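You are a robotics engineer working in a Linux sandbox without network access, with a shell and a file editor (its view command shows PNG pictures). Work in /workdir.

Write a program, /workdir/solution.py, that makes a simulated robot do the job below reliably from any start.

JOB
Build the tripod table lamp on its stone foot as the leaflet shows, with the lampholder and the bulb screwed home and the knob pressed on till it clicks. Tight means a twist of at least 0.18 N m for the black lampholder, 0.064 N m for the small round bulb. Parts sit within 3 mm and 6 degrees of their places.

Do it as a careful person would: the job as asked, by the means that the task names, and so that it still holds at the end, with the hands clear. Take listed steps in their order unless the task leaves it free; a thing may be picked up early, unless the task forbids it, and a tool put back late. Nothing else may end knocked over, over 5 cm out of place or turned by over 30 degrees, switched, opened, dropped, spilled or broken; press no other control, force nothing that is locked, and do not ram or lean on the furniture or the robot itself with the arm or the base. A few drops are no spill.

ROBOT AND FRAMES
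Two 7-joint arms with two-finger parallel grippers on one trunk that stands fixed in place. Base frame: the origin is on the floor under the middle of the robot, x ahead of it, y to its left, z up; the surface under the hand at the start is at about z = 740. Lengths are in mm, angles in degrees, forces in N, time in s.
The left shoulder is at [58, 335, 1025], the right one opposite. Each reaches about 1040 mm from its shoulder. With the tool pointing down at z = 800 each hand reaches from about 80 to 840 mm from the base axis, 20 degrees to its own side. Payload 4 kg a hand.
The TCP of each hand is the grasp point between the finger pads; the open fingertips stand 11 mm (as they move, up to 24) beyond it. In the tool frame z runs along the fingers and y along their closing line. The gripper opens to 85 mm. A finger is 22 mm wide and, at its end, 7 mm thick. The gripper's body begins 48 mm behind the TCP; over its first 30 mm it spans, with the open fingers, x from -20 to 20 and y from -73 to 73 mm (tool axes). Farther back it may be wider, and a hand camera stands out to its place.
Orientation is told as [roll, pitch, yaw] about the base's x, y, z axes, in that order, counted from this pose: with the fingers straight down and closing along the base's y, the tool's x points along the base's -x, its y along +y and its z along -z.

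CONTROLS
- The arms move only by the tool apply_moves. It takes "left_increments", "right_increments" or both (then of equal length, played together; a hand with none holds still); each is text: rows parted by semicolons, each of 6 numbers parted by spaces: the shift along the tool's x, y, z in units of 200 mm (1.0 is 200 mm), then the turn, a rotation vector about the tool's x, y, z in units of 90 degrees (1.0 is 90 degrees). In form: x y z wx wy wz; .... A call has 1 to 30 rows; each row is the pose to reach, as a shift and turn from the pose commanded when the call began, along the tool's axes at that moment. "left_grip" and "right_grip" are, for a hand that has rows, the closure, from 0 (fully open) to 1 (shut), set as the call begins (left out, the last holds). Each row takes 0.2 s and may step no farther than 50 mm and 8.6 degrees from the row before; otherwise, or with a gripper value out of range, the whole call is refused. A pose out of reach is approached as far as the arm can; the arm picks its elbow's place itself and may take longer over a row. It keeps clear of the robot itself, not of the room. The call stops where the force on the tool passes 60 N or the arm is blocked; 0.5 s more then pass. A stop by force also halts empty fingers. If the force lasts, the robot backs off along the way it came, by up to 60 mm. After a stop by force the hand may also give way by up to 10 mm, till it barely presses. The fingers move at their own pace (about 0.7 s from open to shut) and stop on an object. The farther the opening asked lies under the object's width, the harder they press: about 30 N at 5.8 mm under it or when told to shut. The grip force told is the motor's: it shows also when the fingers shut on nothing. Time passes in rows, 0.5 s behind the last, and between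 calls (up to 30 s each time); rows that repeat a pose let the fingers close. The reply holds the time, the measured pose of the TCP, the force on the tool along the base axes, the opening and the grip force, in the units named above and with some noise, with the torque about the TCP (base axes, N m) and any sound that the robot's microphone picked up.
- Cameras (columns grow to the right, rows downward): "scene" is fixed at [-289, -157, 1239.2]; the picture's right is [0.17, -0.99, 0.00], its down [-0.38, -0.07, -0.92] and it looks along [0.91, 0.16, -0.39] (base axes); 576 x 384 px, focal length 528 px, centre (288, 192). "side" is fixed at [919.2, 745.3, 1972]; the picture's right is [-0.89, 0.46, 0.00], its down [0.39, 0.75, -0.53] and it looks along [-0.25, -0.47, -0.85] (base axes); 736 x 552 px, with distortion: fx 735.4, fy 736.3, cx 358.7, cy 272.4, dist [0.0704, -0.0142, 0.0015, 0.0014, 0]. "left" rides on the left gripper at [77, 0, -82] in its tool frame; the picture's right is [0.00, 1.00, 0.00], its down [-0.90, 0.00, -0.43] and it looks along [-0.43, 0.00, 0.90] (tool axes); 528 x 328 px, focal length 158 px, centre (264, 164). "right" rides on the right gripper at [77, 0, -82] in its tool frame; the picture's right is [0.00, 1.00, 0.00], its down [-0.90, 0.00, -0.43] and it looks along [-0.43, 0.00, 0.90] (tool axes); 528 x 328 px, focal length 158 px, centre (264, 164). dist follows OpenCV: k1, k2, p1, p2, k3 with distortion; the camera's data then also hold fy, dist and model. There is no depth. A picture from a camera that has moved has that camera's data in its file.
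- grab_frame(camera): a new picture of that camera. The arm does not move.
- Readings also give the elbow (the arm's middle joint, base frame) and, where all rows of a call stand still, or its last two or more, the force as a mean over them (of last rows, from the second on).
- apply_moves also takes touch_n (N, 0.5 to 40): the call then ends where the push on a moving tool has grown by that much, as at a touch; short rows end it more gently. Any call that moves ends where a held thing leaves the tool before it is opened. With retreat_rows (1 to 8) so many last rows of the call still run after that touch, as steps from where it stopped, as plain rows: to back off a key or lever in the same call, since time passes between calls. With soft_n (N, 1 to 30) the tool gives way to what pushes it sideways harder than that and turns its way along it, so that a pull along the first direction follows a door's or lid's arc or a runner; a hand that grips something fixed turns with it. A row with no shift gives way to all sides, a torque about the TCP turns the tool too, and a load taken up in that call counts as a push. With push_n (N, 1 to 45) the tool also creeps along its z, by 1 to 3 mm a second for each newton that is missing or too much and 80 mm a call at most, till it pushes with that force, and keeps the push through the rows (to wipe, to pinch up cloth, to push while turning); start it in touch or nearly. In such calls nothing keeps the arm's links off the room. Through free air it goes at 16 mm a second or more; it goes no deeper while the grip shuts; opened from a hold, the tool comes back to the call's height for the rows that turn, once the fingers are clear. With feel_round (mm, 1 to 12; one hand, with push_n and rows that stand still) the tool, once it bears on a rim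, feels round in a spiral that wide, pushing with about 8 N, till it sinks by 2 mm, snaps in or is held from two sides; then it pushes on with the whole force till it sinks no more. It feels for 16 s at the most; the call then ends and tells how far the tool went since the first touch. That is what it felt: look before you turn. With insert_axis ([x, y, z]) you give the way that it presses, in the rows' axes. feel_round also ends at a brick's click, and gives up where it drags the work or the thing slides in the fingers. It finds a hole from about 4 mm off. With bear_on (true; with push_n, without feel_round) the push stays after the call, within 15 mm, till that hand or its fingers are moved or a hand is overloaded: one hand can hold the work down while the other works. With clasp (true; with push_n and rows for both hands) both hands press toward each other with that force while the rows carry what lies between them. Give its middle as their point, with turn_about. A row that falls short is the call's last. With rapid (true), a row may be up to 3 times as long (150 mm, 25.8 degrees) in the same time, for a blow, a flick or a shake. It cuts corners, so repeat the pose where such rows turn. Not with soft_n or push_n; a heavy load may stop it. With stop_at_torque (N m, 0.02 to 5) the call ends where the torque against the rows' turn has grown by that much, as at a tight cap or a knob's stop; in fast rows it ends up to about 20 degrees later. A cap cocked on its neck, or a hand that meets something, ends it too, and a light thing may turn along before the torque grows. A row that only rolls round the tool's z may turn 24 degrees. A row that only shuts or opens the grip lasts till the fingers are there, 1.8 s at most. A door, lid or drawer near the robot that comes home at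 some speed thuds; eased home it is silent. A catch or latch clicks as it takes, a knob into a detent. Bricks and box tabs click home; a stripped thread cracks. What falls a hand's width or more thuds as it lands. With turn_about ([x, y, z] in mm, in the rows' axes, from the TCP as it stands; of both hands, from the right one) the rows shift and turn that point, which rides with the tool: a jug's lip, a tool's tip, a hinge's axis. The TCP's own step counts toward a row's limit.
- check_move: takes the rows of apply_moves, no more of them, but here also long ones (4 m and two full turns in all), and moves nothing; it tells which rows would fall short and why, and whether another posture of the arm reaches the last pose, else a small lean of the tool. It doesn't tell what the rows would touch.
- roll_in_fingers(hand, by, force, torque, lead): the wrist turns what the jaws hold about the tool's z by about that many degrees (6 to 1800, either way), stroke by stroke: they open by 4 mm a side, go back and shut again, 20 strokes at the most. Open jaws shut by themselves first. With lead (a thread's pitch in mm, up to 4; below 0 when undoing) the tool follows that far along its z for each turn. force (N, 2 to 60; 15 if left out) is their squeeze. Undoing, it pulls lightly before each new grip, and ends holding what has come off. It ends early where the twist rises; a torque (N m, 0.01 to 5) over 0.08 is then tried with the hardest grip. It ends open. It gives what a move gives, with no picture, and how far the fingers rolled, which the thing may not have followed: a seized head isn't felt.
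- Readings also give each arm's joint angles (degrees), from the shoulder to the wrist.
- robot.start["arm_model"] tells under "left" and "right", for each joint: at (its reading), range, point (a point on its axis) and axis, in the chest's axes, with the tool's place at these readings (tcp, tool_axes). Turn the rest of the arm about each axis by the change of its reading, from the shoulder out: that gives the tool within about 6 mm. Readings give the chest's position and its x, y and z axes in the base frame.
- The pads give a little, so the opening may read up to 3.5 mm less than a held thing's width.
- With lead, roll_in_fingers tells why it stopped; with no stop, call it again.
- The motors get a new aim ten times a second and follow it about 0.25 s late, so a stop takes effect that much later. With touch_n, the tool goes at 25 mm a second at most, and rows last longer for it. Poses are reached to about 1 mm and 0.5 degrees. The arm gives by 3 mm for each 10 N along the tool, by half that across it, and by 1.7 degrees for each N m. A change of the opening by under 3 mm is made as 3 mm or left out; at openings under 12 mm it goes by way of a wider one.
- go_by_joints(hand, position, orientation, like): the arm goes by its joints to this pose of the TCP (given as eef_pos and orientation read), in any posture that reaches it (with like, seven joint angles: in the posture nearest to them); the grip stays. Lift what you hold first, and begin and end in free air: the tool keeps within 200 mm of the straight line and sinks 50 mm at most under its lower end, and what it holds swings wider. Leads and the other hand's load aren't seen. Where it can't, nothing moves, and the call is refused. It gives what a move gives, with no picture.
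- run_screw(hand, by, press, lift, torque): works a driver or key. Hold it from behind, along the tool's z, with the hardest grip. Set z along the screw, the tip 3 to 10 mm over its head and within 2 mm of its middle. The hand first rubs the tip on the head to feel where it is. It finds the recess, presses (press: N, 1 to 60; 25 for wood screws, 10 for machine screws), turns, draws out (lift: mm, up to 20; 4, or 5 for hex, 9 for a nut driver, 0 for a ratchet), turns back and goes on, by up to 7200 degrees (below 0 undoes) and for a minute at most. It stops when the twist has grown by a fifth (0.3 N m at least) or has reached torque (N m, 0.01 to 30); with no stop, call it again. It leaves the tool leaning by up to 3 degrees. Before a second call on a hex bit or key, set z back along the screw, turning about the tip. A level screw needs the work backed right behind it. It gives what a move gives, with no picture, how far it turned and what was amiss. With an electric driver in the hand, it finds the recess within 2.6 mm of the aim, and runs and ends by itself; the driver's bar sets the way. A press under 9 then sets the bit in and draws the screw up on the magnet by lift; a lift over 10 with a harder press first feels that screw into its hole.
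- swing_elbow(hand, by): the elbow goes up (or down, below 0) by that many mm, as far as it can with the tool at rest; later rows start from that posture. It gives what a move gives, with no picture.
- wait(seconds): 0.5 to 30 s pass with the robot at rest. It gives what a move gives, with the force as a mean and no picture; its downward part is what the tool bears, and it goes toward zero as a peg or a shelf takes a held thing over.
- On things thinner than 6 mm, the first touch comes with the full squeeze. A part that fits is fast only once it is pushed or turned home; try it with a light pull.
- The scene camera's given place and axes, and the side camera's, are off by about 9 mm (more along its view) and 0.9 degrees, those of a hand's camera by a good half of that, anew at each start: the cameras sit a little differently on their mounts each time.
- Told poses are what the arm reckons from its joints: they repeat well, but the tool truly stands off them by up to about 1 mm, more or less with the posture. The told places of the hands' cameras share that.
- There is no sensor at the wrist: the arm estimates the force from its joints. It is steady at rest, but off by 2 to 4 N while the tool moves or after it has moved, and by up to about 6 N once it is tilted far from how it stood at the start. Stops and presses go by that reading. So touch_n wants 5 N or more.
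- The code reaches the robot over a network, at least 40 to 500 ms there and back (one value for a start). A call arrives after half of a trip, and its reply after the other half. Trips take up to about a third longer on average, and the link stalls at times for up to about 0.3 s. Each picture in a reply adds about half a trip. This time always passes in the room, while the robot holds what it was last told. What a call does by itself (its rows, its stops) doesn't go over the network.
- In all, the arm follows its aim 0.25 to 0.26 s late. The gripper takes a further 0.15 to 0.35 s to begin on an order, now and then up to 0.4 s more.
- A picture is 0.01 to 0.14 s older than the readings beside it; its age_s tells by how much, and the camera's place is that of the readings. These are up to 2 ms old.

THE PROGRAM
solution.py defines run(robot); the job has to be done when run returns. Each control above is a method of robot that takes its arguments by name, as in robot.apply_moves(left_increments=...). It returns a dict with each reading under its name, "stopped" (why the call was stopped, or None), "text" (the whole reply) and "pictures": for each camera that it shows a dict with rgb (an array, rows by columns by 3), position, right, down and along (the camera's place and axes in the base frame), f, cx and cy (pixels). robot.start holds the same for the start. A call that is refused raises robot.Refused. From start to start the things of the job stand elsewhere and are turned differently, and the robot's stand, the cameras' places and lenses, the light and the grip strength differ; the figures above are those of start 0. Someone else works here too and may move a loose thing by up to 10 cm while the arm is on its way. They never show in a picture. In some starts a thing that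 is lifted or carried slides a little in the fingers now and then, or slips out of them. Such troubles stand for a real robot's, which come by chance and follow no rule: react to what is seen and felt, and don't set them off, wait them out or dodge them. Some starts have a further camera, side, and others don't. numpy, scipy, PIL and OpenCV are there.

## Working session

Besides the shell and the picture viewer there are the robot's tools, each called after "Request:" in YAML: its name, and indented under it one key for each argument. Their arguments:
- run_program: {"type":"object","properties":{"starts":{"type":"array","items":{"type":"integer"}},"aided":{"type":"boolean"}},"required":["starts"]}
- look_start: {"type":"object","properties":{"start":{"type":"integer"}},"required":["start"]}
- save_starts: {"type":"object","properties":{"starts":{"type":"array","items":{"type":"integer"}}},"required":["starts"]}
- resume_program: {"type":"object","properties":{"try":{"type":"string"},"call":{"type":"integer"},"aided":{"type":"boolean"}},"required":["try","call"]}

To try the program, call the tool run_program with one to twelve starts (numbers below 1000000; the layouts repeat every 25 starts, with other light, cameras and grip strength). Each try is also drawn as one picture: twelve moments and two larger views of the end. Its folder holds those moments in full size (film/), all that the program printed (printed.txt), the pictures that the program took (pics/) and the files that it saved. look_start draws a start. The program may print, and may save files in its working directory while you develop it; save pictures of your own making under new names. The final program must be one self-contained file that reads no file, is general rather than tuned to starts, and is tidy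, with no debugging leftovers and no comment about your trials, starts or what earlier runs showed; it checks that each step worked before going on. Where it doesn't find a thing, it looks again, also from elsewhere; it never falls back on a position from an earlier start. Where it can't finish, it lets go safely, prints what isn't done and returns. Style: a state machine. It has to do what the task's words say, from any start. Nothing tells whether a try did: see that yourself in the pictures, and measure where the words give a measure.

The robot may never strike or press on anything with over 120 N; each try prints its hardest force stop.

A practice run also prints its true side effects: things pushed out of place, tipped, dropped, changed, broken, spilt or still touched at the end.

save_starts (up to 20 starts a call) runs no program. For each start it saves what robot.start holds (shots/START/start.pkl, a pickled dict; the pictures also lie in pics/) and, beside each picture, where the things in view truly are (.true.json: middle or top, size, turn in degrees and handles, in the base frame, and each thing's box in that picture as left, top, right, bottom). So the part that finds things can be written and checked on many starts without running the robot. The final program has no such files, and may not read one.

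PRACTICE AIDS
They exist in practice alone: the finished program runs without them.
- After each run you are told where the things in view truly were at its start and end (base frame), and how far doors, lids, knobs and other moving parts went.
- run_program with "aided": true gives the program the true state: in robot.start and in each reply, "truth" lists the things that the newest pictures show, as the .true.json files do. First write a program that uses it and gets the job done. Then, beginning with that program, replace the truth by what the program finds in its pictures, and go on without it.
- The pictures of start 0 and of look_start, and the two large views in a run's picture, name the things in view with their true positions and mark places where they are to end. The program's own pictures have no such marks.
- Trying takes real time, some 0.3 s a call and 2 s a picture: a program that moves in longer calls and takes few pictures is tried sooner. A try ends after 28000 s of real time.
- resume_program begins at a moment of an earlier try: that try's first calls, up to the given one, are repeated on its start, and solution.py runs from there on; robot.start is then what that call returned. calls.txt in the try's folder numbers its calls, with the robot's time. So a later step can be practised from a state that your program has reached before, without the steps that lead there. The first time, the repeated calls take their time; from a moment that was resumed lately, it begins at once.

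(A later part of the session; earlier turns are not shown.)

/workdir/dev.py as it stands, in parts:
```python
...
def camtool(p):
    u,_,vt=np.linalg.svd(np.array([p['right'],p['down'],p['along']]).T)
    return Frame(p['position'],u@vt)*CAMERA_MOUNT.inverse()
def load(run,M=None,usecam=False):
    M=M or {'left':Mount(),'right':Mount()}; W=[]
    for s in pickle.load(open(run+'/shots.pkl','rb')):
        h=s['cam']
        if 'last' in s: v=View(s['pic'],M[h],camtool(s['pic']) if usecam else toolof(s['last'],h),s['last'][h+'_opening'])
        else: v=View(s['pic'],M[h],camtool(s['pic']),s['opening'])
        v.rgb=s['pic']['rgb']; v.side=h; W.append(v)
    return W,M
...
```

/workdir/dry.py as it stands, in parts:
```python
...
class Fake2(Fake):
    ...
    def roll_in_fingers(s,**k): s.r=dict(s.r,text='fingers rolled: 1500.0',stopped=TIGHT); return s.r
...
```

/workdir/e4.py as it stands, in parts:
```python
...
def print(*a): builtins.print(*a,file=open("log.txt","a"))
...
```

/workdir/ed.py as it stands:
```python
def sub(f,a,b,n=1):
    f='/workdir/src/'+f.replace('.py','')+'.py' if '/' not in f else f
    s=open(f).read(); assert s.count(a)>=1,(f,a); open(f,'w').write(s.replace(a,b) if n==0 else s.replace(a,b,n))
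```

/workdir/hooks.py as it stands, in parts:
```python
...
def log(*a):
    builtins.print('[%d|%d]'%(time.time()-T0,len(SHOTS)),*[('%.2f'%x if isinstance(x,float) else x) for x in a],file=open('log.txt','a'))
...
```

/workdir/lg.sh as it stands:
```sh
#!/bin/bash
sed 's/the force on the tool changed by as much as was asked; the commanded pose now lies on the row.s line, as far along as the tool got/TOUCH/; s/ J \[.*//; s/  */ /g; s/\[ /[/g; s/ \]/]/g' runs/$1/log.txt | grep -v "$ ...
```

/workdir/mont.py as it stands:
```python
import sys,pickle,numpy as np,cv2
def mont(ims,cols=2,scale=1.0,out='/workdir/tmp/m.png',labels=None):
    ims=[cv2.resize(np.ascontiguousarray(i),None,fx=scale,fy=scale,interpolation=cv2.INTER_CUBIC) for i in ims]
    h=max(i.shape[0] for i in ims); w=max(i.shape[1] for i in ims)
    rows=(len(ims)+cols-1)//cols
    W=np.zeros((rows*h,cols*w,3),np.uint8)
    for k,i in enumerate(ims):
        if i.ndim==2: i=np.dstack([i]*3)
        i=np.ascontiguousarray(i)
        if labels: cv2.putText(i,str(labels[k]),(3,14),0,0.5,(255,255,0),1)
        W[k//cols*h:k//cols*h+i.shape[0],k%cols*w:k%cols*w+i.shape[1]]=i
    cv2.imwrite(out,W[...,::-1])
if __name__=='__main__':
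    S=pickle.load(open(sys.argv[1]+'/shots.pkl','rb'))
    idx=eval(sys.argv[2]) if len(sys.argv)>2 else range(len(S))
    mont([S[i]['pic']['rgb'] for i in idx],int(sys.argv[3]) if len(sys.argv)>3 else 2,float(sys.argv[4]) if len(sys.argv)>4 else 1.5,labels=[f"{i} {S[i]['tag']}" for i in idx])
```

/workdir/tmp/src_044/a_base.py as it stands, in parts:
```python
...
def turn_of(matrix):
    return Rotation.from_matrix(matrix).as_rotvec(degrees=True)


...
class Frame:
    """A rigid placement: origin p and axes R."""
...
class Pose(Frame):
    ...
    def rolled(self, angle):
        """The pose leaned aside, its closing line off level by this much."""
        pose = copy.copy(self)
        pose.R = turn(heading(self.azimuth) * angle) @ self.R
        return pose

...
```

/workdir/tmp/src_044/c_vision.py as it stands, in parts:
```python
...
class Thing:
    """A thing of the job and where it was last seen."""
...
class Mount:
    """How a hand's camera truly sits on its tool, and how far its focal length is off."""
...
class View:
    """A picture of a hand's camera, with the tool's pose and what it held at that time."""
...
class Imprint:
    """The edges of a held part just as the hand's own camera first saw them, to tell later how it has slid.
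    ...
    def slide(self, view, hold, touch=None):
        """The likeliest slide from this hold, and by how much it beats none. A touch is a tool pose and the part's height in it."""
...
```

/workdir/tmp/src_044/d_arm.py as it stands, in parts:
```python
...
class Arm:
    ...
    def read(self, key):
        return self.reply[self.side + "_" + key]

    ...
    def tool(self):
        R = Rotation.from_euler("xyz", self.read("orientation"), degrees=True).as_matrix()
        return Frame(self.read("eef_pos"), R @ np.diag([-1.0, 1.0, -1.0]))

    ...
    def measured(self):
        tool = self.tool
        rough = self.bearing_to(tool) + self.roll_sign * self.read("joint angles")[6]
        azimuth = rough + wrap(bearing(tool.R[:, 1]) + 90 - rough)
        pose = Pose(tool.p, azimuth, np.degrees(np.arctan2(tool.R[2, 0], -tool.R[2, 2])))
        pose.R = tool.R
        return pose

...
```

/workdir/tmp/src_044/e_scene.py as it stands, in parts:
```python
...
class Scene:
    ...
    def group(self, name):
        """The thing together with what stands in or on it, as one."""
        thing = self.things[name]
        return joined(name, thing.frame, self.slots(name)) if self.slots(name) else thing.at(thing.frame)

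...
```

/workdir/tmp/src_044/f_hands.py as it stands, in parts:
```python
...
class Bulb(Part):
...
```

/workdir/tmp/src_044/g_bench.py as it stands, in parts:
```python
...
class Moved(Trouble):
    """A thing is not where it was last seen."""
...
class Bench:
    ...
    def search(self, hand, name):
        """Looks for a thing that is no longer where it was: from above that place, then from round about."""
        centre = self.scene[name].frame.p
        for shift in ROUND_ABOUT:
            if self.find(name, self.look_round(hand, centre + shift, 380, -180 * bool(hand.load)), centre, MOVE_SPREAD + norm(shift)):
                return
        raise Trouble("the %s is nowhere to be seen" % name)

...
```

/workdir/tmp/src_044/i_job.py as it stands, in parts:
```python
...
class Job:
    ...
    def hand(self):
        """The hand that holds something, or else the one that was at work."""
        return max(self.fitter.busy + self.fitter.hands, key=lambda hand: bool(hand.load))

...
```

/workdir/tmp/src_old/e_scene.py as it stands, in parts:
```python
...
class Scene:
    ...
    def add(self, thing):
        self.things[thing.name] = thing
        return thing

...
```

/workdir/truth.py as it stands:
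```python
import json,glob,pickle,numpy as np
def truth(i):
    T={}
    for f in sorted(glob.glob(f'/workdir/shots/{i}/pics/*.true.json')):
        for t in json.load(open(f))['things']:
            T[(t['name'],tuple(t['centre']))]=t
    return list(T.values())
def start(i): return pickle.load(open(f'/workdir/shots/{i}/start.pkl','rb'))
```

```bash
cd /workdir; cat > tmp/e60.py <<'E'
from ed import sub
sub('h_fitting','''        self.rolled = dict.fromkeys(THREADS, 0.0)
''','''        self.rolled = 0.0
''')
sub('h_fitting','''        offsets, rims = [], []
''','''        offsets, rims, self.rolled = [], [], 0.0
''')
sub('h_fitting','''        expected, rolled = 360 * (part.rest - part.seat) / lead, 0.0
''','')
sub('h_fitting','''        hand.load, tight = None, False
        while not tight and rolled < 2 * expected:
            hand.reply = self.robot.roll_in_fingers(hand=hand.side, by=720, force=20, torque=torque, lead=lead)
            rolled += max(1.0, float(re.search(r"fingers rolled: (-?[\\d.]+)", hand.reply["text"]).group(1)))
            tight = TIGHT in (hand.reply["stopped"] or "")
            log("rolled", rolled, hand.reply["stopped"], hand.tool.p)  #dbg
        hand.aim = hand.measured()
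''','''        hand.load = None
        for _ in range(6):
            hand.reply = self.robot.roll_in_fingers(hand=hand.side, by=720, force=20, torque=torque, lead=lead)
            self.rolled += float(re.search(r"fingers rolled: (-?[\\d.]+)", hand.reply["text"]).group(1))
            tight, lost = TIGHT in (hand.reply["stopped"] or ""), hand.emptied
            log("rolled", self.rolled, hand.reply["stopped"], hand.tool.p)  #dbg
            if tight or lost:
                break
        hand.aim = hand.measured()
''')
sub('h_fitting','''        self.rolled[name] += rolled
        if not tight or self.rolled[name] < 0.5 * expected:
''','''        if lost:
            self.fallen.add(name)
            raise Moved(name)
        if not tight or self.rolled / 360 * lead < (part.rest - part.seat) / 2:
''')
E
PYTHONPATH=. python3 tmp/e60.py; python3 build.py; sed -n '/^class Scene/,$p' src/e_scene.py | head -90
```

```text
2658 lines
class Scene:
    """The things on the table. A rider stands in a tray or on the foot, and goes where that goes."""

    def __init__(self):
        self.things, self.riders, self.last_seen = {}, {}, {}
        self.unseen_top = TABLE_Z + SHAPES["leaflet"].height
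        self.ground = None

    def __getitem__(self, name):
        return self.things[name]

    def copy(self):
        scene = copy.copy(self)
        scene.things, scene.riders = {name: thing.at(thing.frame) for name, thing in self.things.items()}, dict(self.riders)
        return scene

    def mark_ground(self):
        """Takes it that all things have been seen, and that there is table between them."""
        outline = self.cloud() * (1, 1, 0)
        self.unseen_top, self.ground = TABLE_Z, Solid(np.vstack([outline, outline + UP * 2 * TABLE_Z]))

    def place(self, name, frame, shape=None):
        """The thing stands by itself at this frame."""
        self.riders.pop(name, None)
        if shape or name not in self.things:
            self.things[name] = Thing(name, frame, shape)
        self.things[name].frame = frame
        for rider, (base, slot) in self.riders.items():
            if base == name:
                self.things[rider].frame = frame * slot

    def seat(self, name, base, slot):
        self.place(name, self.things[base].frame * slot, SHAPES[name.split()[0]])
        self.riders[name] = (base, slot)

    def remove(self, name):
        self.riders.pop(name, None)
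        self.last_seen[name] = self.things.pop(name).frame

    def base_of(self, name):
        return self.riders[name][0] if name in self.riders else name

    def slots(self, base):
        return {name: slot for name, (other, slot) in self.riders.items() if other == base}

    def group(self, name):
        """The thing together with what stands in or on it, as one."""
        thing = self.things[name]
        return joined(name, thing.frame, self.slots(name)) if self.slots(name) else thing.at(thing.frame)

    def groups(self, without=()):
        return [self.group(name) for name in self.things if name not in self.riders and name not in without]

    def standing(self, without=()):
        return [thing for name, thing in self.things.items() if name not in without]

    def cloud(self, without=()):
        return np.vstack([np.zeros((0, 3))] + [thing.cloud for thing in self.standing(without)])


def joined(base, frame, slots):
    pieces = [(SHAPES[name.split()[0]], slot, 0.5) for name, slot in slots.items()]
    pieces.insert(len(pieces) if base in TRAYS else 0, (SHAPES[base.split()[0]], Frame(), 1.0))
    shape = Shape(SHAPES[base.split()[0]].radius, max(piece.height + slot.p[2] for piece, slot, _ in pieces))
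    for piece in pieces:
        shape.include(*piece)
    return Thing(base, frame, shape, slots)


class Heights:
    """The tops of all things as a map, grown by a margin."""

    def __init__(self, cloud, floor=TABLE_Z, margin=TRAVEL_MARGIN):
        tops = np.full(MAP_SIZE, floor, np.float32)
        np.maximum.at(tops, self.cells(cloud), cloud[:, 2])
        size = 2 * int(np.ceil(margin / CELL)) + 1
        self.tops = cv2.dilate(tops, cv2.getStructuringElement(cv2.MORPH_ELLIPSE, (size, size))) + margin
        self.margin = margin

    def free(self, places):
        """Those of these places that lie on top, with nothing on them."""
        return places[np.abs(self.tops[self.cells(places)] - self.margin - places[:, 2]) < 2]

    def surfaces(self, places):
        """These places, and those above them on top of whatever stands there."""
        tops = np.column_stack([places[:, :2], self.tops[self.cells(places)] - self.margin])
        return np.vstack([places, tops[tops[:, 2] > places[:, 2] + 2]])

    @staticmethod
    def cells(points):
```

Request:
run_program:
  starts: [286,287]

```text
start 286: the program ran to its end; ended at 1481 s after 646 calls; force stops 0; side effects: none; picture: runs/046_start286/film.png
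truly, at the start (base frame, mm): stone lamp foot middle [496.0, 365.0, 825.0], turned -178.0 degrees; oak lamp leg middle [281.0, 404.0, 804.0], turned -51.0 degrees; oak lamp leg middle [314.0, 430.0, 804.0], turned -51.0 degrees; oak lamp leg middle [347.0, 457.0, 804.0], turned -51.0 degrees; brass leg collar middle [495.0, 551.0, 748.0], turned -63.0 degrees; walnut bead middle [265.0, 242.0, 766.0], turned -84.0 degrees; brass neck sleeve middle [271.0, 182.0, 766.0], turned -84.0 degrees; brass lamp cup middle [418.0, 651.0, 746.0], turned -68.0 degrees; cream cover sleeve middle [329.0, 248.0, 774.0], turned -84.0 degrees; opal diffuser tube middle [312.0, 616.0, 786.0], turned -86.0 degrees; navy lampshade middle [589.0, 147.0, 787.0], turned -110.0 degrees; black lampholder middle [335.0, 189.0, 775.0], turned -84.0 degrees; small round bulb middle [341.0, 129.0, 779.0], turned -84.0 degrees; black dimmer knob middle [277.0, 123.0, 766.0], turned -84.0 degrees; lamp fittings board middle [303.0, 186.0, 753.0], turned -84.0 degrees; leg rack middle [316.0, 428.0, 751.0], turned -51.0 degrees
truly, at the end (base frame, mm): stone lamp foot middle [495.0, 365.0, 825.0], turned 173.0 degrees; oak lamp leg middle [524.0, 377.0, 805.0], turned 23.0 degrees; oak lamp leg middle [492.0, 334.0, 805.0], turned -97.0 degrees; oak lamp leg middle [471.0, 383.0, 805.0], turned 143.0 degrees; brass leg collar middle [495.0, 365.0, 857.0], turned 34.0 degrees; walnut bead middle [495.0, 364.0, 873.0], turned 162.0 degrees; brass neck sleeve middle [495.0, 364.0, 889.0], turned 33.0 degrees; brass lamp cup middle [495.0, 365.0, 904.0], turned -157.0 degrees; cream cover sleeve middle [495.0, 364.0, 916.0], turned -158.0 degrees; opal diffuser tube middle [494.0, 365.0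, 946.0], turned -63.0 degrees; navy lampshade middle [494.0, 364.0, 949.0], turned 168.0 degrees; black lampholder middle [495.0, 365.0, 917.0], turned 165.0 degrees; small round bulb middle [495.0, 365.0, 950.0], turned -45.0 degrees; black dimmer knob middle [501.0, 411.0, 771.0], turned 8.0 degrees
The lamp is built.

start 287: the program ran to its end; ended at 1952 s after 792 calls; force stops 0; side effects: none; picture: runs/046_start287/film.png
truly, at the start (base frame, mm): stone lamp foot middle [691.0, -72.0, 825.0], turned -56.0 degrees; oak lamp leg middle [688.0, 189.0, 804.0], turned -142.0 degrees; oak lamp leg middle [714.0, 156.0, 804.0], turned -142.0 degrees; oak lamp leg middle [740.0, 123.0, 804.0], turned -142.0 degrees; brass leg collar middle [790.0, 6.0, 748.0], turned -17.0 degrees; walnut bead middle [412.0, -54.0, 766.0], turned -138.0 degrees; brass neck sleeve middle [368.0, -95.0, 766.0], turned -138.0 degrees; brass lamp cup middle [601.0, 76.0, 746.0], turned 85.0 degrees; cream cover sleeve middle [455.0, -102.0, 774.0], turned -138.0 degrees; opal diffuser tube middle [818.0, 222.0, 786.0], turned 9.0 degrees; navy lampshade middle [538.0, -239.0, 787.0], turned 137.0 degrees; black lampholder middle [411.0, -142.0, 775.0], turned -138.0 degrees; small round bulb middle [366.0, -182.0, 779.0], turned -138.0 degrees; black dimmer knob middle [323.0, -135.0, 766.0], turned -138.0 degrees; leg rack middle [712.0, 154.0, 751.0], turned -142.0 degrees; lamp fittings board middle [389.0, -118.0, 753.0], turned -138.0 degrees
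truly, at the end (base frame, mm): stone lamp foot middle [632.0, -66.0, 825.0], turned -32.0 degrees; oak lamp leg middle [601.0, -65.0, 805.0], turned 178.0 degrees; oak lamp leg middle [646.0, -93.0, 805.0], turned -62.0 degrees; oak lamp leg middle [648.0, -40.0, 805.0], turned 58.0 degrees; brass leg collar middle [632.0, -65.0, 857.0], turned -19.0 degrees; walnut bead middle [631.0, -65.0, 873.0], turned -36.0 degrees; brass neck sleeve middle [631.0, -65.0, 889.0], turned -74.0 degrees; brass lamp cup middle [632.0, -65.0, 904.0], turned 91.0 degrees; cream cover sleeve middle [632.0, -66.0, 916.0], turned -62.0 degrees; opal diffuser tube middle [631.0, -65.0, 946.0], turned -8.0 degrees; navy lampshade middle [631.0, -66.0, 949.0], turned -155.0 degrees; black lampholder middle [632.0, -66.0, 917.0], turned 89.0 degrees; small round bulb middle [632.0, -66.0, 950.0], turned -146.0 degrees; black dimmer knob middle [607.0, -106.0, 771.0], turned -92.0 degrees
The lamp is built.
```

```bash
cd /workdir; ./lg.sh 046_start286 | sed -n '/===== bulb/,/===== tube/p'; echo; ./lg.sh 046_start287 | grep "TROUBLE\|retrieve\|examine\|SLID"
```

```text
[907|86] ===== bulb left 0.00 0.00 -0.77
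[910|87] confirm board [0.99 0.35 0.] -0.55 0.94 74
[910|87] confirm bulb [-0.04 0.03 0.] 1.00 32
[915|88] confirm board [-0.47 -0.22 0.] 0.46 0.98 62
[915|88] confirm bulb [0.04 -0.06 0.] 1.00 32
[919|88] grasp bulb op 38.10 off [0.7 -0.13 0.63] [0.2 0.1 -0.14]
[921|89] track bulb [0. 0.] turn [0.2 0.] under [0.11 0.13 -0.] margin 0.0 
[926|90] confirm foot [-0.58 -0.07 0.] 0.29 0.75 187
[929|91] track bulb [0.26 0.72] turn [-1.2 -0.75] under [-0.35 -1.06 -0.71] margin 0.8 
[929|91] confirm foot [0.14 0.1 0.] -0.45 0.73 228
[930|91] offset [0. 0.]
[939|91] try bulb level 184.5 off [1.22 -0.1] F [3. 1.4 -0.7]
[1012|91] rolled 720.00 None [493.6 365. 979.3]
[1071|91] rolled 1056.00 the twist at the wrist rose to the torque asked for [494.9 364.2 978.2]
[1074|92] confirm foot [2.45 -0.15 0.] -1.28 0.76 201
[1074|92] check bulb [0.09 -0.01 -0.79] [0.03 0.31 -0.] 0.72 32
[1074|92] ===== tube left 25.00 0.00 -2.68

[338|38] TROUBLE the leg 2 has slid in the fingers
[594|65] TROUBLE the sleeve has slipped out of the fingers
[653|73] examine sleeve 2.33 [367.67 -94.79 765.85] lean 0.0 axis [0. 0. 1.]
[725|81] TROUBLE the cup has slipped out of the fingers
[789|89] examine cup 1.98 [601. 75.13 746.05] lean 0.0 axis [0. 0. 1.]
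[1432|125] track shade [-1.73 1.27] turn [0. -0.45] under [-1.84 0.03 -1.9] margin 8.5 SLID
```

```bash
cd /workdir; cat dev.py | head -60; ls tmp/*.py | head -80 | tr '\n' ' '; grep -l "Imprint" *.py tmp/*.py | tr '\n' ' '
```

```text
import pickle,glob,time,sys,os,json
src=''.join(open(f).read() for f in sorted(glob.glob('/workdir/src/*.py')))
exec(compile(src,'all','exec'))
from mont import mont
from truth import truth,start
np.set_printoptions(precision=2,suppress=True,linewidth=160)
def toolof(r,h): return Frame(r[h+'_eef_pos'],Rotation.from_euler('xyz',r[h+'_orientation'],degrees=True).as_matrix()@np.diag([-1.,1,-1]))
def camtool(p):
    u,_,vt=np.linalg.svd(np.array([p['right'],p['down'],p['along']]).T)
    return Frame(p['position'],u@vt)*CAMERA_MOUNT.inverse()
def load(run,M=None,usecam=False):
    M=M or {'left':Mount(),'right':Mount()}; W=[]
    for s in pickle.load(open(run+'/shots.pkl','rb')):
        h=s['cam']
        if 'last' in s: v=View(s['pic'],M[h],camtool(s['pic']) if usecam else toolof(s['last'],h),s['last'][h+'_opening'])
        else: v=View(s['pic'],M[h],camtool(s['pic']),s['opening'])
        v.rgb=s['pic']['rgb']; v.side=h; W.append(v)
    return W,M
def overlay(v,things,sc=3,box=None,others=(),around=None,half=70):
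    im=cv2.resize(np.clip(v.image,0,255).astype(np.uint8),None,fx=sc,fy=sc,interpolation=cv2.INTER_CUBIC)
    for t in things:
        P,n,s,g,_,_=v.edges(t,1.5,others)
        for u,a,b in zip((v.project(P)[0]+.5)*sc-.5,s,g):
            cv2.circle(im,(int(round(u[0])),int(round(u[1]))),1,(0,255,0) if abs(a)<1 and b>6 else (255,0,255),-1)
    if around is not None:
        u=np.clip(v.project(np.array(around,float))[0],half,v.size-half).astype(int); box=(u[0]-half,u[1]-half,u[0]+half,u[1]+half)
    if box: im=im[box[1]*sc:box[3]*sc,box[0]*sc:box[2]*sc]
    return im
def cal0():
    offs,things=pickle.load(open('/workdir/tmp/cal0.pkl','rb'))
    W,M=load('/workdir/runs/005_start0')
    for h in M: M[h].offset=offs[h]; M[h].known=True
    return W,M,[Thing(n,Frame(p,R)) for n,p,R in things]
def rect(v,frame,xs,zs,res=0.2):
    x,z=np.meshgrid(np.arange(xs[0],xs[1],res),np.arange(zs[1],zs[0],-res))
    P=frame.out(np.stack([x,0*x,z],-1)); u,d=v.project(P); u=u.astype(np.float32)
    return cv2.remap(v.rgb,u[...,0],u[...,1],cv2.INTER_CUBIC)
def loadk(run):
    W=[]
    for s in pickle.load(open(run+'/shots.pkl','rb')):
        h=s['cam']; m=Mount(); m.offset=s['mount']; m.known=s['known']
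        v=View(s['pic'],m,toolof(s['last'],h),s['last'][h+'_opening']); v.rgb=s['pic']['rgb']; v.side=h; v.tag=s['tag']; v.last=s['last']; W.append(v)
    return W
exec(open('/workdir/hooks.py').read())
def log(*a): print(*[('%.2f'%x if isinstance(x,float) else x) for x in a])
def keep(*a): pass
def residuals(pairs,others,reach=1.5,label=''):
    """pairs: (view, thing). Per edge primitive: offset outward (horizontal) and up, in mm."""
    sh=pairs[0][1].shape
    for k,e in enumerate(sh.edges):
        A=[];b=[];w=[];P=[]
        for v,t in pairs:
            s1=copy.copy(sh); s1.edges=[e]; t1=Thing(t.name,t.frame,s1)
            pts,n,shift,g,_,_=v.edges(t1,reach,[o for o in others if o.name!=t.name]+[t])
            if not len(pts): continue
            allp,_,out,_,_=s1.outline(t.frame.into(v.camera.p)); loc=t.frame.into(pts)
            o=out[np.linalg.norm(loc[:,None]-allp[None],axis=2).argmin(1)]*[1,1,0]; o=unit(o)@t.frame.R.T
            pull,_=v.pulls(pts,n); A.append(np.c_[(pull*o).sum(1),pull@t.frame.R[:,2]]); b.append(shift); w.append(np.clip((g-4)/12,0,1)); P.append(loc)
        if not A: continue
        A=np.vstack(A);b=np.concatenate(b);w=np.concatenate(w);P=np.vstack(P); x=np.zeros(2)
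tmp/e60.py tmp/final_044.py tmp/g_bench_old.py tmp/mm.py e30.py e40.py hooks.py m8.py n5.py q24.py solution.py tmp/final_044.py 
```

```bash
cd /workdir; cat runs/044_start286/pics/565_left.json | tr -d ' \n' | cut -c1-600; echo; cat e40.py | head -50; sed -n '/^class View/,/^def fit/p' src/c_vision.py | head -130
```

```text
{"position":[573.2,364.1,1086.5],"right":[0.0112,-0.9999,-0.0002],"down":[-0.8989,-0.0102,0.4379],"along":[-0.4379,-0.0047,-0.899],"f":158.0,"cx":264.0,"cy":164.0,"age_s":0.044}

from ed import sub
# shapes: whole shapes with the edges that show only when a part is loose
sub('b_shapes','''def held_edges():
    """Edges that show only while a part is in the fingers."""
''','''def whole_shapes():
    """The shapes with those edges too that show only while a part is off its place."""
''')
sub('b_shapes','''ANY if k == 5 else YELLOW, 5, outline=True)
    return more


SHAPES, HELD_EDGES = make_shapes(), held_edges()
''','''ANY if k == 5 else YELLOW, 5, outline=True)
    for k, y in itertools.product((0, 6, 7), np.array([(0, -1.0, 0), (0, 1.0, 0)])):
        corner = LEG_CORNERS[k] + y * LEG_HALF
        more["leg"].line(corner, corner + LEG_SIDES[k], [LEG_NORMALS[k], y], count=4, outline=True)
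    return {name: copy.copy(shape).include(more.get(name, Shape(0, 0)), Frame()) for name, shape in SHAPES.items()}


SHAPES = make_shapes()
WHOLE = whole_shapes()
''')
sub('c_vision','''        self.shape = copy.copy(load.shape).include(HELD_EDGES.get(load.kind, Shape(0, 0)), Frame())
''','''        self.shape = WHOLE[load.kind]
''')
sub('a_base','''class Dropped(Trouble):
    """What was held has left the fingers."""
''','''class Dropped(Trouble):
    """What was held has left the fingers."""


class Misfit(Trouble):
    """What is held does not sit in the fingers as it was thought to."""
''')
# routes by way of random places
sub('e_scene','''            yield rise, crossing[1:], descent + [goal], heights is high and not bow
''','''            yield rise, crossing[1:], descent + [goal], heights is high and not bow
    for offsets in np.random.default_rng(0).uniform((-12, -130, 0, 0, 0), (12, 60, 200, 0, 0), (300, 2, 5)):
        up, down = a + offsets[0], b + offsets[1]
        yield *([arm.from_polar(polar) for polar in np.linspace(p, q, count)[1:]] for p, q, count in
                ((a, up, 16), (up, down, int(extent / 12) + 16))), [arm.from_polar(polar) for polar in np.linspace(down, b, 16)[1:-1]] + [goal], False
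''')
sub('f_hands','''    def aloft(self, pose):''','''    @property
    def wound_up(self):
        return abs(self.read("joint angles")[0]) > 100 or abs(self.read("joint angles")[2]) > 90

    def aloft(self, pose):''')
sub('f_hands','''    def track(self, view, touch=None):
        """Takes account of any slide of the load in the fingers; tells how far that has moved its underside."""
        self.imprint = self.imprint or Imprint(view, view.loads[0])
class View:
    """A picture of a hand's camera, with the tool's pose and what it held at that time."""

    def __init__(self, picture, mount, tool, opening, load=None):
        self.mount, self.tool, self.opening, self.loads = mount, tool, opening, [load] if load else []
        self.focal, self.centre = picture["f"], np.array([picture["cx"], picture["cy"]]) - 0.5
        self.image = cv2.GaussianBlur(np.asarray(picture["rgb"], np.float32), (0, 0), 0.6)
        self.size = np.array(self.image.shape[1::-1])
        self.maps = {}
        self.tones = self.relative_tones()

    def relative_tones(self):
        logs = np.log(self.image + 4)
        tones = np.dstack([logs.mean(axis=2), logs[..., 0] - logs[..., 1], logs[..., :2].mean(axis=2) - logs[..., 2]])
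        upper = tones[:self.size[1] * 3 // 5].reshape(-1, 3)
        lit = upper[upper[:, 0] > np.percentile(upper[:, 0], 35)]
        wooden = lit[lit[:, 2] > np.percentile(lit[:, 2], 90) - 0.12]
        return tones - np.median(wooden, axis=0) + (0.05, 0, 0)

    @property
    def camera(self):
        return self.tool * self.mount.frame

    def project(self, points):
        """Pixels and depths of points in the base frame."""
        local = self.camera.into(points)
        depth = local[..., 2]
        return local[..., :2] / np.maximum(depth, 3)[..., None] * (self.focal + self.mount.offset[6]) + self.centre, depth

    def inside(self, pixels, depth, border=3):
        return np.all((pixels > border) & (pixels < self.size - 1 - border), axis=-1) & (depth > 25)

    def rgb_at(self, pixels):
        return cv2.remap(self.image, pixels.astype(np.float32), None, cv2.INTER_CUBIC, borderMode=cv2.BORDER_REPLICATE)

    def colour(self, name):
        """How much of this colour there is at each pixel; an edge counts as a colour too."""
        if name == "edge" and name not in self.maps:
            steps = np.sqrt(sum(np.sum(slope ** 2, axis=2) for slope in np.gradient(self.image, axis=(0, 1))))
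            self.maps[name] = cv2.GaussianBlur(np.clip((steps - 4) / 8, 0, 1), (0, 0), 0.8)
        if name not in self.maps:
            light, red, yellow = np.moveaxis(self.tones, -1, 0)
            glare = 0.7 * np.clip(light - 0.05, 0, 0.5) * (name == "brass")
            self.maps[name] = np.prod([band(tone, *limits, soft) for tone, limits, soft in
                                       zip((light, red, yellow + glare), COLOURS[name], (0.2, 0.04, 0.06))], axis=0)
        return self.maps[name]

    def clear(self):
        """Where the picture is not covered by the hand or its load."""
        if "clear" not in self.maps:
            mask = np.ones(self.image.shape[:2], np.uint8)
            bodies = [self.tool.out(solid.corners) for solid in finger_solids(self.opening) + HAND_BODY[:1]]
            for corners in bodies + [load.frame.out(solid.corners) for load in self.loads for solid in load.shape.solids]:
                pixels = self.project(corners)[0].clip(-3000, 3000)
                cv2.fillConvexPoly(mask, cv2.convexHull(pixels.astype(np.int32)), 0)
            self.maps["clear"] = cv2.erode(mask, np.ones((3, 3), np.uint8), iterations=2 if self.mount.known else 7)
        return self.maps["clear"]

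    def blank(self, thing):
        """Takes no more notice of the colours where this thing is, but for a top that a part could lie on."""
        for solid in thing.shape.solids[thing.name in ("foot", *TRAYS):]:
            pixels, depth = self.project(thing.frame.out(solid.skin(25)))
            if np.any(depth > 25):
                hull = cv2.convexHull(np.round(pixels[depth > 25]).astype(np.int32))
                cv2.fillConvexPoly(self.clear(), hull, 0)
                cv2.polylines(self.clear(), [hull], True, 0, 2)

    def sample(self, name, points):
        """The share of a colour at these points, and whether they are in view."""
        pixels, depth = self.project(points)
        u, v = np.moveaxis(np.round(pixels.clip(0, self.size - 1)).astype(int), -1, 0)
        return self.colour(name)[v, u], self.inside(pixels, depth) & (self.clear()[v, u] > 0)

    def hidden(self, points, others):
        eye = self.camera.p
        hidden = np.zeros(len(points), bool)
        for solid in finger_solids(self.opening) + HAND_BODY[:1]:
            hidden |= solid.hides(self.tool.into(points), self.tool.into(eye), 1.5 if self.mount.known else 5)
        for other in others:
            local, local_eye = other.frame.into(points), other.frame.into(eye)
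            rays = unit(local - local_eye)
            for solid in other.shape.solids:
                near = np.linalg.norm(np.cross(rays, solid.middle - local_eye), axis=1) < solid.extent + 2
                if near.any():
                    hidden[near] |= solid.hides(local[near], local_eye, 1.0) & (solid.distance(local[near]) > 1.2)
        return hidden

    def edges(self, thing, reach, others=()):
        """Looks for a thing's edges near where they should be."""
        frame = thing.frame
        points, tangents, outward, steps, weights = thing.shape.outline(frame.into(self.camera.p))
        points, tangents, outward = frame.out(points), tangents @ frame.R.T, outward @ frame.R.T
        pixels, depth = self.project(points)
        along = self.project(points + tangents * 0.5)[0] - pixels
        keep = self.inside(pixels, depth) & (np.linalg.norm(along, axis=1) > 0.1 * self.focal / np.maximum(depth, 1))
        if thing.name != "pads":
            keep &= ~self.hidden(points, [thing] + [other for other in [*others, *self.loads] if other.name not in thing.members])
        if not keep.any():
            return Edges(points[keep], pixels[keep], depth[keep], depth[keep], weights[keep], steps[keep])
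        points, pixels, along, outward, steps = points[keep], pixels[keep], unit(along[keep]), outward[keep], steps[keep]
        normals = along[:, ::-1] * (1, -1)
        normals *= np.where(np.sum((self.project(points + outward * 0.5)[0] - pixels) * normals, axis=1) < 0, -1, 1)[:, None]
        offsets = np.arange(-reach - 1, reach + 1.01, 0.25)
        profile = 0
        for slide in (-0.7, 0, 0.7):
            profile = profile + self.rgb_at(pixels[:, None] + normals[:, None] * offsets[:, None] + along[:, None] * slide) / 3
        change, offsets = profile[:, :-4] - profile[:, 4:], offsets[2:-2]
        size = np.linalg.norm(change, axis=2)
        agree = np.einsum("nkc,nc->nk", change, steps) / (size + 1e-6)
        size = size * np.where(steps.any(axis=1)[:, None], np.clip(0.3 + 2 * agree, 0.15, 1), 1)
        peaks = (size[:, 1:-1] >= size[:, 2:]) & (size[:, 1:-1] > size[:, :-2])
        merit = peaks * size[:, 1:-1] ** 0.7 * np.exp(-0.5 * (offsets[1:-1] / reach) ** 2)
        rows, best = np.arange(len(points)), merit.argmax(axis=1) + 1
        before, peak, after = size[rows, best - 1], size[rows, best], size[rows, best + 1]
        shift = offsets[best] + 0.125 * (before - after) / np.minimum(before - 2 * peak + after, -1e-6)
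        found = merit.max(axis=1) > 0
        return Edges(points, normals, np.where(found, shift, 0), np.where(found, peak, 0), weights[keep], steps)

    def pulls(self, points, normals):
        """How far each edge moves along its normal in the picture for a shift of its point, and for the focal length."""
        camera = self.camera
        local = camera.into(points)
        across = np.sum(local[:, :2] * normals, axis=1) / local[:, 2]
        return (np.column_stack([normals, -across]) * (self.focal / local[:, 2:])) @ camera.R.T, across


ON_TABLE = (30, 30, 0, 0, 0, 30)
MOUNT_SPREAD = np.array([3.5, 3.5, 7, 0.5, 0.5, 0.5, 0.8])
EDGE_NOISE = 0.45
```

```bash
cd /workdir; cat > r1.py <<'E'
from dev import *
from PIL import Image
S=pickle.load(open('runs/046_start286/shots.pkl','rb'))
s=S[88]; print(s['tag'],s['load'],s['mount'])
m=Mount(); m.offset=s['mount']; m.known=True
hold0=Frame(*s['load'][1:])
def pv(n,hold):
    p=json.load(open('runs/044_start286/pics/%s.json'%n)); p['rgb']=np.array(Image.open('runs/044_start286/pics/%s.png'%n).convert('RGB'))
    for k in('position','right','down','along'): p[k]=np.array(p[k])
    t=camtool(p); v=View(p,m,t,38.1,Thing('bulb',t*hold)); v.rgb=p['rgb']; return v
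for dx,dz in ((0,0),(0.7,0.6),(-0.7,-0.6),(0.7,-0.6),(-.7,.6)):
    hold=Frame((dx,0,dz))*hold0
    v=pv('558_left',hold); im=Imprint(v,v.loads[0])
    for n in('558_left','562_left','565_left'):
        v=pv(n,hold); sl,mg=im.slide(v,hold)
        print(dx,dz,n,sl.p,turn_of(sl.R),'under',v.tool.R@((sl*hold).p-hold.p),'margin %.1f'%mg, v.tool.p)
E
python3 r1.py
```

```text
take bulb ('bulb', array([ 0.8,  0. , 58.9]), array([[ 1.,  0., -0.],
       [ 0., -1.,  0.],
       [-0.,  0., -1.]])) [ 1.62  6.74  6.46 -0.47  0.06  0.04 -0.87]
0 0 558_left [-0.02  0.04  0.  ] [0.2 0.1 0. ] under [ 0.17  0.07 -0.  ] margin 0.0 [341.55 128.03 833.42]
0 0 562_left [ 0.41 -0.09 -0.39] [-0.45 -1.02  0.  ] under [-0.63 -0.38  0.39] margin 0.3 [ 437.    363.54 1005.76]
0 0 565_left [ 0.08  0.07 -0.3 ] [0.35 0.1  0.  ] under [0.18 0.29 0.3 ] margin -0.1 [ 495.53  363.25 1005.64]
0.7 0.6 558_left [ 0.22  0.04 -0.18] [ 0.2 -0.2  0. ] under [0.11 0.12 0.17] margin 0.0 [341.55 128.03 833.42]
0.7 0.6 562_left [-0.46 -0.35  0.37] [-1.6  -0.63  0.  ] under [-1.1  -1.33 -0.34] margin 1.5 [ 437.    363.54 1005.76]
0.7 0.6 565_left [-0.71 -0.04  1.63] [-0.2   0.18  0.  ] under [-0.54 -0.17 -1.62] margin 0.8 [ 495.53  363.25 1005.64]
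-0.7 -0.6 558_left [-0.02  0.    0.  ] [0.  0.1 0. ] under [ 0.06 -0.05 -0.  ] margin 0.0 [341.55 128.03 833.42]
-0.7 -0.6 562_left [ 0.24 -0.07 -0.27] [-0.35 -0.72  0.  ] under [-0.49 -0.29  0.29] margin 0.2 [ 437.    363.54 1005.76]
-0.7 -0.6 565_left [-0.48 -0.04  1.13] [-0.2  0.   0. ] under [-0.48 -0.17 -1.12] margin 0.3 [ 495.53  363.25 1005.64]
0.7 -0.6 558_left [0. 0. 0.] [0. 0. 0.] under [0. 0. 0.] margin 0.0 [341.55 128.03 833.42]
0.7 -0.6 562_left [ 0.53 -0.38 -0.57] [-1.9  -1.27  0.  ] under [-0.74 -1.57  0.59] margin 0.5 [ 437.    363.54 1005.76]
0.7 -0.6 565_left [ 0.05  0.11 -0.2 ] [0.55 0.   0.  ] under [0.05 0.45 0.2 ] margin 0.0 [ 495.53  363.25 1005.64]
-0.7 0.6 558_left [0. 0. 0.] [0. 0. 0.] under [0. 0. 0.] margin 0.0 [341.55 128.03 833.42]
-0.7 0.6 562_left [-0.15 -0.12  0.03] [-0.55 -0.7   0.  ] under [-0.87 -0.46 -0.01] margin 0.1 [ 437.    363.54 1005.76]
-0.7 0.6 565_left [-0.12  0.04  0.25] [0.2 0.  0. ] under [-0.13  0.16 -0.25] margin 0.0 [ 495.53  363.25 1005.64]
```

```bash
cd /workdir; head -12 runs/045_start286/printed.txt; grep -h "try bulb" runs/0[34]*/log.txt | awk '{print $5}' | sort -n | tr '\n' ' '; echo; grep -h -A3 "try bulb level 18[6-9]" runs/04*/log.txt | cut -c1-150 | head -40; grep -n -B12 -A6 "roll_in_fingers.*0.125" runs/046_start286/trace.txt | cut -c1-260 | head -32
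```

```text
t: 1116.6
left_eef_pos: [494.4, 363.0, 987.7]
left_orientation: [0.6, -0.2, -179.5]
left_wrist_force: [1.1, -1.2, -1.7]
left_torque: [-0.38, 0.01, -0.03]
left_opening: 38.1
left_gripper_force: 38.7
left_joint angles: [-30.2, 25.0, -37.0, 91.3, 15.1, 69.2, -10.2]
left_elbow: [207.0, 423.0, 1408.0]
right_eef_pos: [340.1, -663.0, 1140.0]
right_orientation: [0.2, -0.1, 130.2]
right_wrist_force: [1.2, 0.2, -0.8]
-1.3 -1.1 -0.8 -0.7 -0.7 -0.6 -0.2 -0.1 -0.0 6.4 8.7 9.7 10.4 14.0 14.2 14.5 15.0 15.1 15.2 15.3 15.4 15.5 15.5 15.6 15.6 15.6 15.6 15.7 15.7 15.7 15.7 15.7 15.7 15.7 15.7 15.7 15.7 15.7 15.7 15.8 15.8 15.8 15.8 15.8 15.8 15.8 15.8 15.9 15.9 15.9 15.9 15.9 15.9 15.9 15.9 15.9 15.9 15.9 15.9 15.9 16.0 16.0 16.0 16.0 16.0 16.0 16.0 16.0 16.0 16.0 16.0 16.0 16.0 16.0 16.0 16.0 16.0 16.0 16.0 16.1 16.1 16.1 16.1 16.1 16.1 16.1 16.1 16.1 16.1 16.1 16.1 16.1 16.2 16.2 16.2 16.2 16.2 16.2 16.2 16.2 16.2 16.2 16.2 16.2 16.2 16.2 16.2 16.2 16.3 16.3 16.3 16.3 16.3 16.3 16.3 16.3 16.3 16.3 16.3 16.3 16.3 16.3 16.3 16.3 16.3 16.4 16.4 16.4 16.4 16.4 16.4 16.4 16.4 16.4 16.4 16.4 16.4 16.5 16.5 16.5 16.5 16.5 16.5 16.5 16.5 16.5 16.5 16.6 16.6 16.6 16.6 16.6 16.6 16.6 16.6 16.6 16.7 16.7 16.7 16.7 16.7 16.8 184.3 184.4 184.5 184.6 184.6 184.6 184.6 184.7 184.7 184.7 184.7 184.8 184.8 184.8 184.8 184.8 184.8 184.8 184.8 184.8 184.8 184.8 184.9 184.9 184.9 184.9 184.9 184.9 184.9 184.9 185.0 185.0 185.0 185.1 185.2 185.4 192.3 192.3 192.3 192.3 192.5 192.5 192.6 192.6 192.7 192.7 192.7 192.7 192.7 192.7 192.7 192.8 192.8 192.8 192.8 192.9 192.9 192.9 192.9 192.9 193.0 193.0 193.0 193.0 193.0 193.0 193.0 193.1 193.1 193.1 193.1 193.1 193.1 193.1 193.2 193.2 193.3 
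925-      => t1220.5 p[491.5, 365.2, 1007.3] o[-0.1, -0.3, -171.0] F[1.6, -0.1, -2.3] T[-0.17, 0.2, 0.0] op38.1 J[-22  21 -25  90   9  71 -13]
926-552 apply_moves {'touch_n': 7.0, 'left_increments': '2 rows -> [0.01 0.   4.   0.   0.   0.  ]'}
927-      => t1221.6 p[491.7, 365.0, 1003.6] o[-0.1, -0.3, -171.0] F[1.3, -0.7, -2.0] T[-0.04, 0.14, 0.01] op38.1 J[-22  22 -25  90   9  71 -13]
928-553 apply_moves {'touch_n': 7.0, 'left_increments': '3 rows -> [ 0.23 -0.17  4.3   0.    0.    0.  ]'}
929-      => t1222.9 p[492.2, 365.4, 999.7] o[-0.1, -0.3, -171.0] F[0.1, 0.7, -1.6] T[-0.25, -0.01, 0.02] op38.1 J[-22  22 -25  91  10  70 -13]
930-554 apply_moves {'touch_n': 7.0, 'left_increments': '3 rows -> [-0.32  0.15  3.4   0.    0.    0.  ]'}
931-      => t1224.2 p[491.9, 365.4, 996.1] o[-0.1, -0.2, -171.0] F[0.6, 0.4, -2.0] T[-0.22, 0.14, 0.06] op38.1 J[-24  22 -27  91  10  70 -14]
932-555 apply_moves {'touch_n': 7.0, 'left_increments': '10 rows -> [-0.12  0.19  9.8   0.    0.    0.  ]'}
933-      => t1226.9 p[492.7, 365.3, 986.7] o[0.1, 0.0, -171.0] F[2.5, -0.4, -0.2] T[-0.3, -0.09, 0.17] op38.1 J[-24  23 -26  92  11  68 -14]
934-556 apply_moves {'touch_n': 7.0, 'left_increments': '6 rows -> [0.01 0.   7.6  0.   0.   0.  ]'}
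935-      => t1229.0 p[493.1, 365.2, 983.4] o[0.0, -0.3, -171.0] F[3.0, 1.4, -0.7] T[-0.41, 0.16, 0.12] op38.1 J[-23  23 -26  92  11  68 -14]
936-      !! stopped in row 6 (left hand): the force on the tool changed by as much as was asked; the commanded pose now lies on the row's line, as far along as the tool got
937:557 roll_in_fingers {'hand': 'left', 'by': 720, 'force': 20, 'torque': 0.125, 'lead': 2.8}
938-      => t1281.3 p[493.6, 365.0, 979.3] o[0.7, 0.1, 8.9] F[1.3, -0.3, 0.3] T[0.06, 0.27, -0.04] op55.6 J[-41  32 -57  92  28  72 149]
939-      !! fingers rolled: 720.0 | strokes: 5
940:558 roll_in_fingers {'hand': 'left', 'by': 720, 'force': 20, 'torque': 0.125, 'lead': 2.8}
941-      => t1324.7 p[494.9, 364.2, 978.2] o[0.5, -0.5, 59.9] F[1.9, 2.0, -1.3] T[-0.32, 0.32, -0.05] op56.0 J[-36  28 -48  92  23  70 104]
942-      !! fingers rolled: 336.0 | strokes: 4 | stopped: the twist at the wrist rose to the torque asked for
943-559 apply_moves {'left_increments': '1 rows -> [0. 0. 0. 0. 0. 0.]', 'left_grip': 0.3411764705882353}
944-      => t1325.6 p[494.9, 364.2, 978.2] o[0.5, -0.5, 59.9] F[1.8, 2.1, -1.3] T[-0.34, 0.32, -0.06] op56.0 J[-36  28 -48  92  23  70 104]
945-560 apply_moves {'left_increments': '5 rows -> [ -0.39   0.39 -45.     0.5    0.    -0.  ]'}
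946-      => t1327.3 p[494.8, 364.4, 1023.6] o[-0.1, -0.4, 59.9] F[1.5, 1.4, -0.4] T[-0.21, 0.15, -0.18] op56.0 J[-37  26 -49  87  20  76 106]
```

```bash
cd /workdir; cat > r2.py <<'E'
from dev import *
import re,collections
D=collections.defaultdict(list)
for f in sorted(glob.glob('runs/0[34]*/log.txt')):
    if int(f[5:8])<35: continue
    L=open(f).read().splitlines(); rim=None
    for i,l in enumerate(L):
        m=re.search(r'\] rim ([\d.]+)',l)
        if m: rim=float(m.group(1))
        m=re.search(r'try (\w+)(?: \d)? level (-?[\d.]+)',l)
        if m:
            k=m.group(1); v=float(m.group(2))
            D[k].append(v)
            if k in('holder','knob') and rim: D[k+'-rim'].append(v-rim)
for k,v in D.items():
    p=PARTS.get(k.split('-')[0]) or LEG
    print(k,'mouth',p.mouth,'rest',p.rest,sorted(collections.Counter(np.round(np.array(v)*2)/2).items()).__repr__().replace('np.float64','').replace('(','').replace(')','').replace(', ',':').replace(':',' ',0)[:700])
E
python3 r2.py
```

```text
knob mouth 34.0 rest 24.5 [23.5:2:24.0:33:24.5:3:25.0:1:25.5:1:32.0:1:32.5:4:33.0:11]
leg mouth 22.0 rest 8.0 [1.5:1:5.0:1:6.0:3:6.5:5:7.0:25:7.5:66:8.0:22:8.5:1:9.5:1:10.0:1:15.0:1:16.0:5:17.5:1:18.0:1:18.5:1:19.0:2:19.5:4:20.0:33:20.5:45:21.0:26:21.5:23:22.0:26:22.5:3:23.0:2:23.5:1:24.0:1:24.5:1:25.5:1:26.0:1:27.0:4:27.5:1:29.5:1:31.0:1]
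collar mouth 158.0 rest 109.6 [109.5:18:110.0:16:110.5:2:111.5:1]
bead mouth 170.0 rest 125.6 [121.0:1:122.5:1:124.5:2:125.0:8:125.5:15:126.0:7:126.5:3:131.0:1:140.0:1:148.0:1:169.0:1:169.5:2:170.0:4:170.5:6]
sleeve mouth 170.0 rest 141.5 [139.5:1:140.5:1:141.0:2:141.5:20:142.0:13:165.5:1:170.5:1]
cup mouth 170.0 rest 157.5 [156.5:1:157.0:2:157.5:23:158.0:9:158.5:1]
holder mouth 170.0 rest 166.2 [165.0:1:165.5:29:166.0:6]
holder-rim mouth 170.0 rest 166.2 [-5.0:25:-4.5:11]
cover mouth 194.4 rest 160.4 [159.0:2:159.5:3:160.0:19:160.5:11:161.0:1:175.5:3:176.0:1:194.0:5:194.5:3]
bulb mouth 194.4 rest 186.3 [184.5:11:185.0:24:185.5:1:192.5:15:193.0:25:193.5:1]
tube mouth 170.0 rest 160.4 [159.5:1:160.0:28:160.5:5:161.0:1:169.0:1:169.5:2:170.0:14:170.5:4]
shade mouth 169.5 rest 162 [160.5:1:161.0:22:161.5:10:162.5:1:165.5:1:168.5:1:169.0:8:169.5:2:170.5:1]
```

```bash
cd /workdir; cat > tmp/e61.py <<'E'
from ed import sub
sub('h_fitting','min(6, 0.45 * gap)','min(6, 0.3 * gap)')
sub('f_hands','Bulb(39, 36, 11, HOLDER_TOP, HOLDER_TOP, 186.3, 177','Bulb(39, 36, 11, HOLDER_TOP, HOLDER_TOP - 1.4, 185, 177')
E
PYTHONPATH=. python3 tmp/e61.py; grep -l "plan_rest" *.py | tr '\n' ' '; cat mock.py | head -40; grep -n "RESTS\|EITHER_WAY_UP\|BOARD_SLOTS\|BOARD_TOP" src/b_shapes.py; sed -n '/^def rests/,/^RESTS/p' src/b_shapes.py; sed -n '/^def clearance/,/^$/p;/^def hand_solids/,/^$/p;/^def finger_solids/,/^$/p;/^def finger_tip/,/^$/p' src/*.py
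```

```text
e50.py q17.py q18.py q22.py q5.py solution.py from dev import *
import copy
exec(open('/workdir/hooks.py').read())
def log(*a): print(*[('%.2f'%x if isinstance(x,float) else x) for x in a])
class Fake:
    def __init__(s,i):
        s.start=start(i); s.r=dict(s.start); s.r['stopped']=None; s.n=0
    def apply_moves(s,**k):
        s.r=dict(s.r)
        for h in('left','right'):
            if h+'_increments' in k:
                rows=np.array([[float(x) for x in r.split()] for r in k[h+'_increments'].split(';')]); s.n+=len(rows)
                f=toolof(s.r,h)*Frame(rows[-1,:3]*200,turn(rows[-1,3:]*90))
                s.r[h+'_eef_pos']=f.p; s.r[h+'_orientation']=Rotation.from_matrix(f.R@np.diag([-1.,1,-1])).as_euler('xyz',degrees=True)
            if h+'_grip' in k: s.r[h+'_opening']=85*(1-k[h+'_grip'])
        return s.r
    def wait(s,**k): return s.r
    def grab_frame(s,camera): return s.start
    def check_move(s,**k): return {'text':'ok'}
def full_truth(i):
    T=truth(i)
    return T
import dev
dev.log=log; dev.keep=lambda *a:None
199:BOARD_TOP, RACK_TOP = 18.0, 22.0
208:BOARD_SLOTS = {"bulb": Frame((60, 32, 6)), "holder": Frame((0, 32, BOARD_TOP)), "cover": Frame((-60, 32, BOARD_TOP)),
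209:               "knob": Frame((60, -32, BOARD_TOP)), "sleeve": Frame((0, -32, BOARD_TOP)), "bead": Frame((-60, -32, BOARD_TOP))}
210:TRAYS = {"rack": RACK_SLOTS, "board": BOARD_SLOTS}
280:              "board": tray_shape(90, 62.5, BOARD_TOP), "rack": tray_shape(42.5, 62.5, RACK_TOP)}
363:RESTS = {kind: [resting(kind, colour, rotvec) for rotvec in ((0, 0, 0), *turns)] for kind, colour, *turns in (
368:EITHER_WAY_UP = ("bead", "sleeve", "cover", "tube")
def finger_tip(opening):
    """How far the fingertips stand beyond the TCP."""
    return 10.8 + 0.94 * (np.sqrt(57.1 ** 2 - (opening / 2 - 4.9) ** 2) - 43.0)

def finger_solids(opening):
    key = int(round(opening))
    if key not in HANDS:
        y, tip, shut = key / 2, finger_tip(key), 1 - key / 85
        pieces = [(PAD_HALF, [(y, tip), (y + PAD_THICK, tip), (y + PAD_THICK, tip - 40), (y, tip - 40)]),
                  (8.5, [(y + 6, tip - 4), (y + 13, tip - 9), (y + 16, tip - 40), (y + 6, tip - 40)]),
                  (14.0, [(y + 1.5, tip - 38), (y + 15, tip - 36), (y + 32, tip - 46), (y + 32, tip - 58), (y + 1.5, tip - 52)]),
                  (19.5, [(y + 1.5, tip - 52), (y + 30, tip - 52), (70 - 7 * shut, -88 + 26 * shut), (40, -95), (7, -78)])]
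        HANDS[key] = [Solid([(x, side * a, b) for a, b in outline for x in (-half, half)])
                      for half, outline in pieces for side in (-1, 1)]
    return HANDS[key]

def hand_solids(opening):
    return finger_solids(opening) + HAND_BODY

def clearance(pose, opening, cloud, cap=15.0):
    """The gap between the hand and the nearest of these points, or between its body and the table."""
    local = pose.into(cloud)
    local = local[(np.abs(local[:, 0] - 24) < 84 + cap) & (np.abs(local[:, 1]) < 75 + cap) & (local[:, 2] < 25 + cap)]
    gap = min(cap, pose.out(BODY_CORNERS)[:, 2].min() - TABLE_Z)
    for solid in hand_solids(opening):
        low, high = solid.corners.min(axis=0) - cap, solid.corners.max(axis=0) + cap
        near = local[np.all((local > low) & (local < high), axis=1)]
        if len(near):
            gap = min(gap, float(solid.distance(near).min()))
    return gap
```

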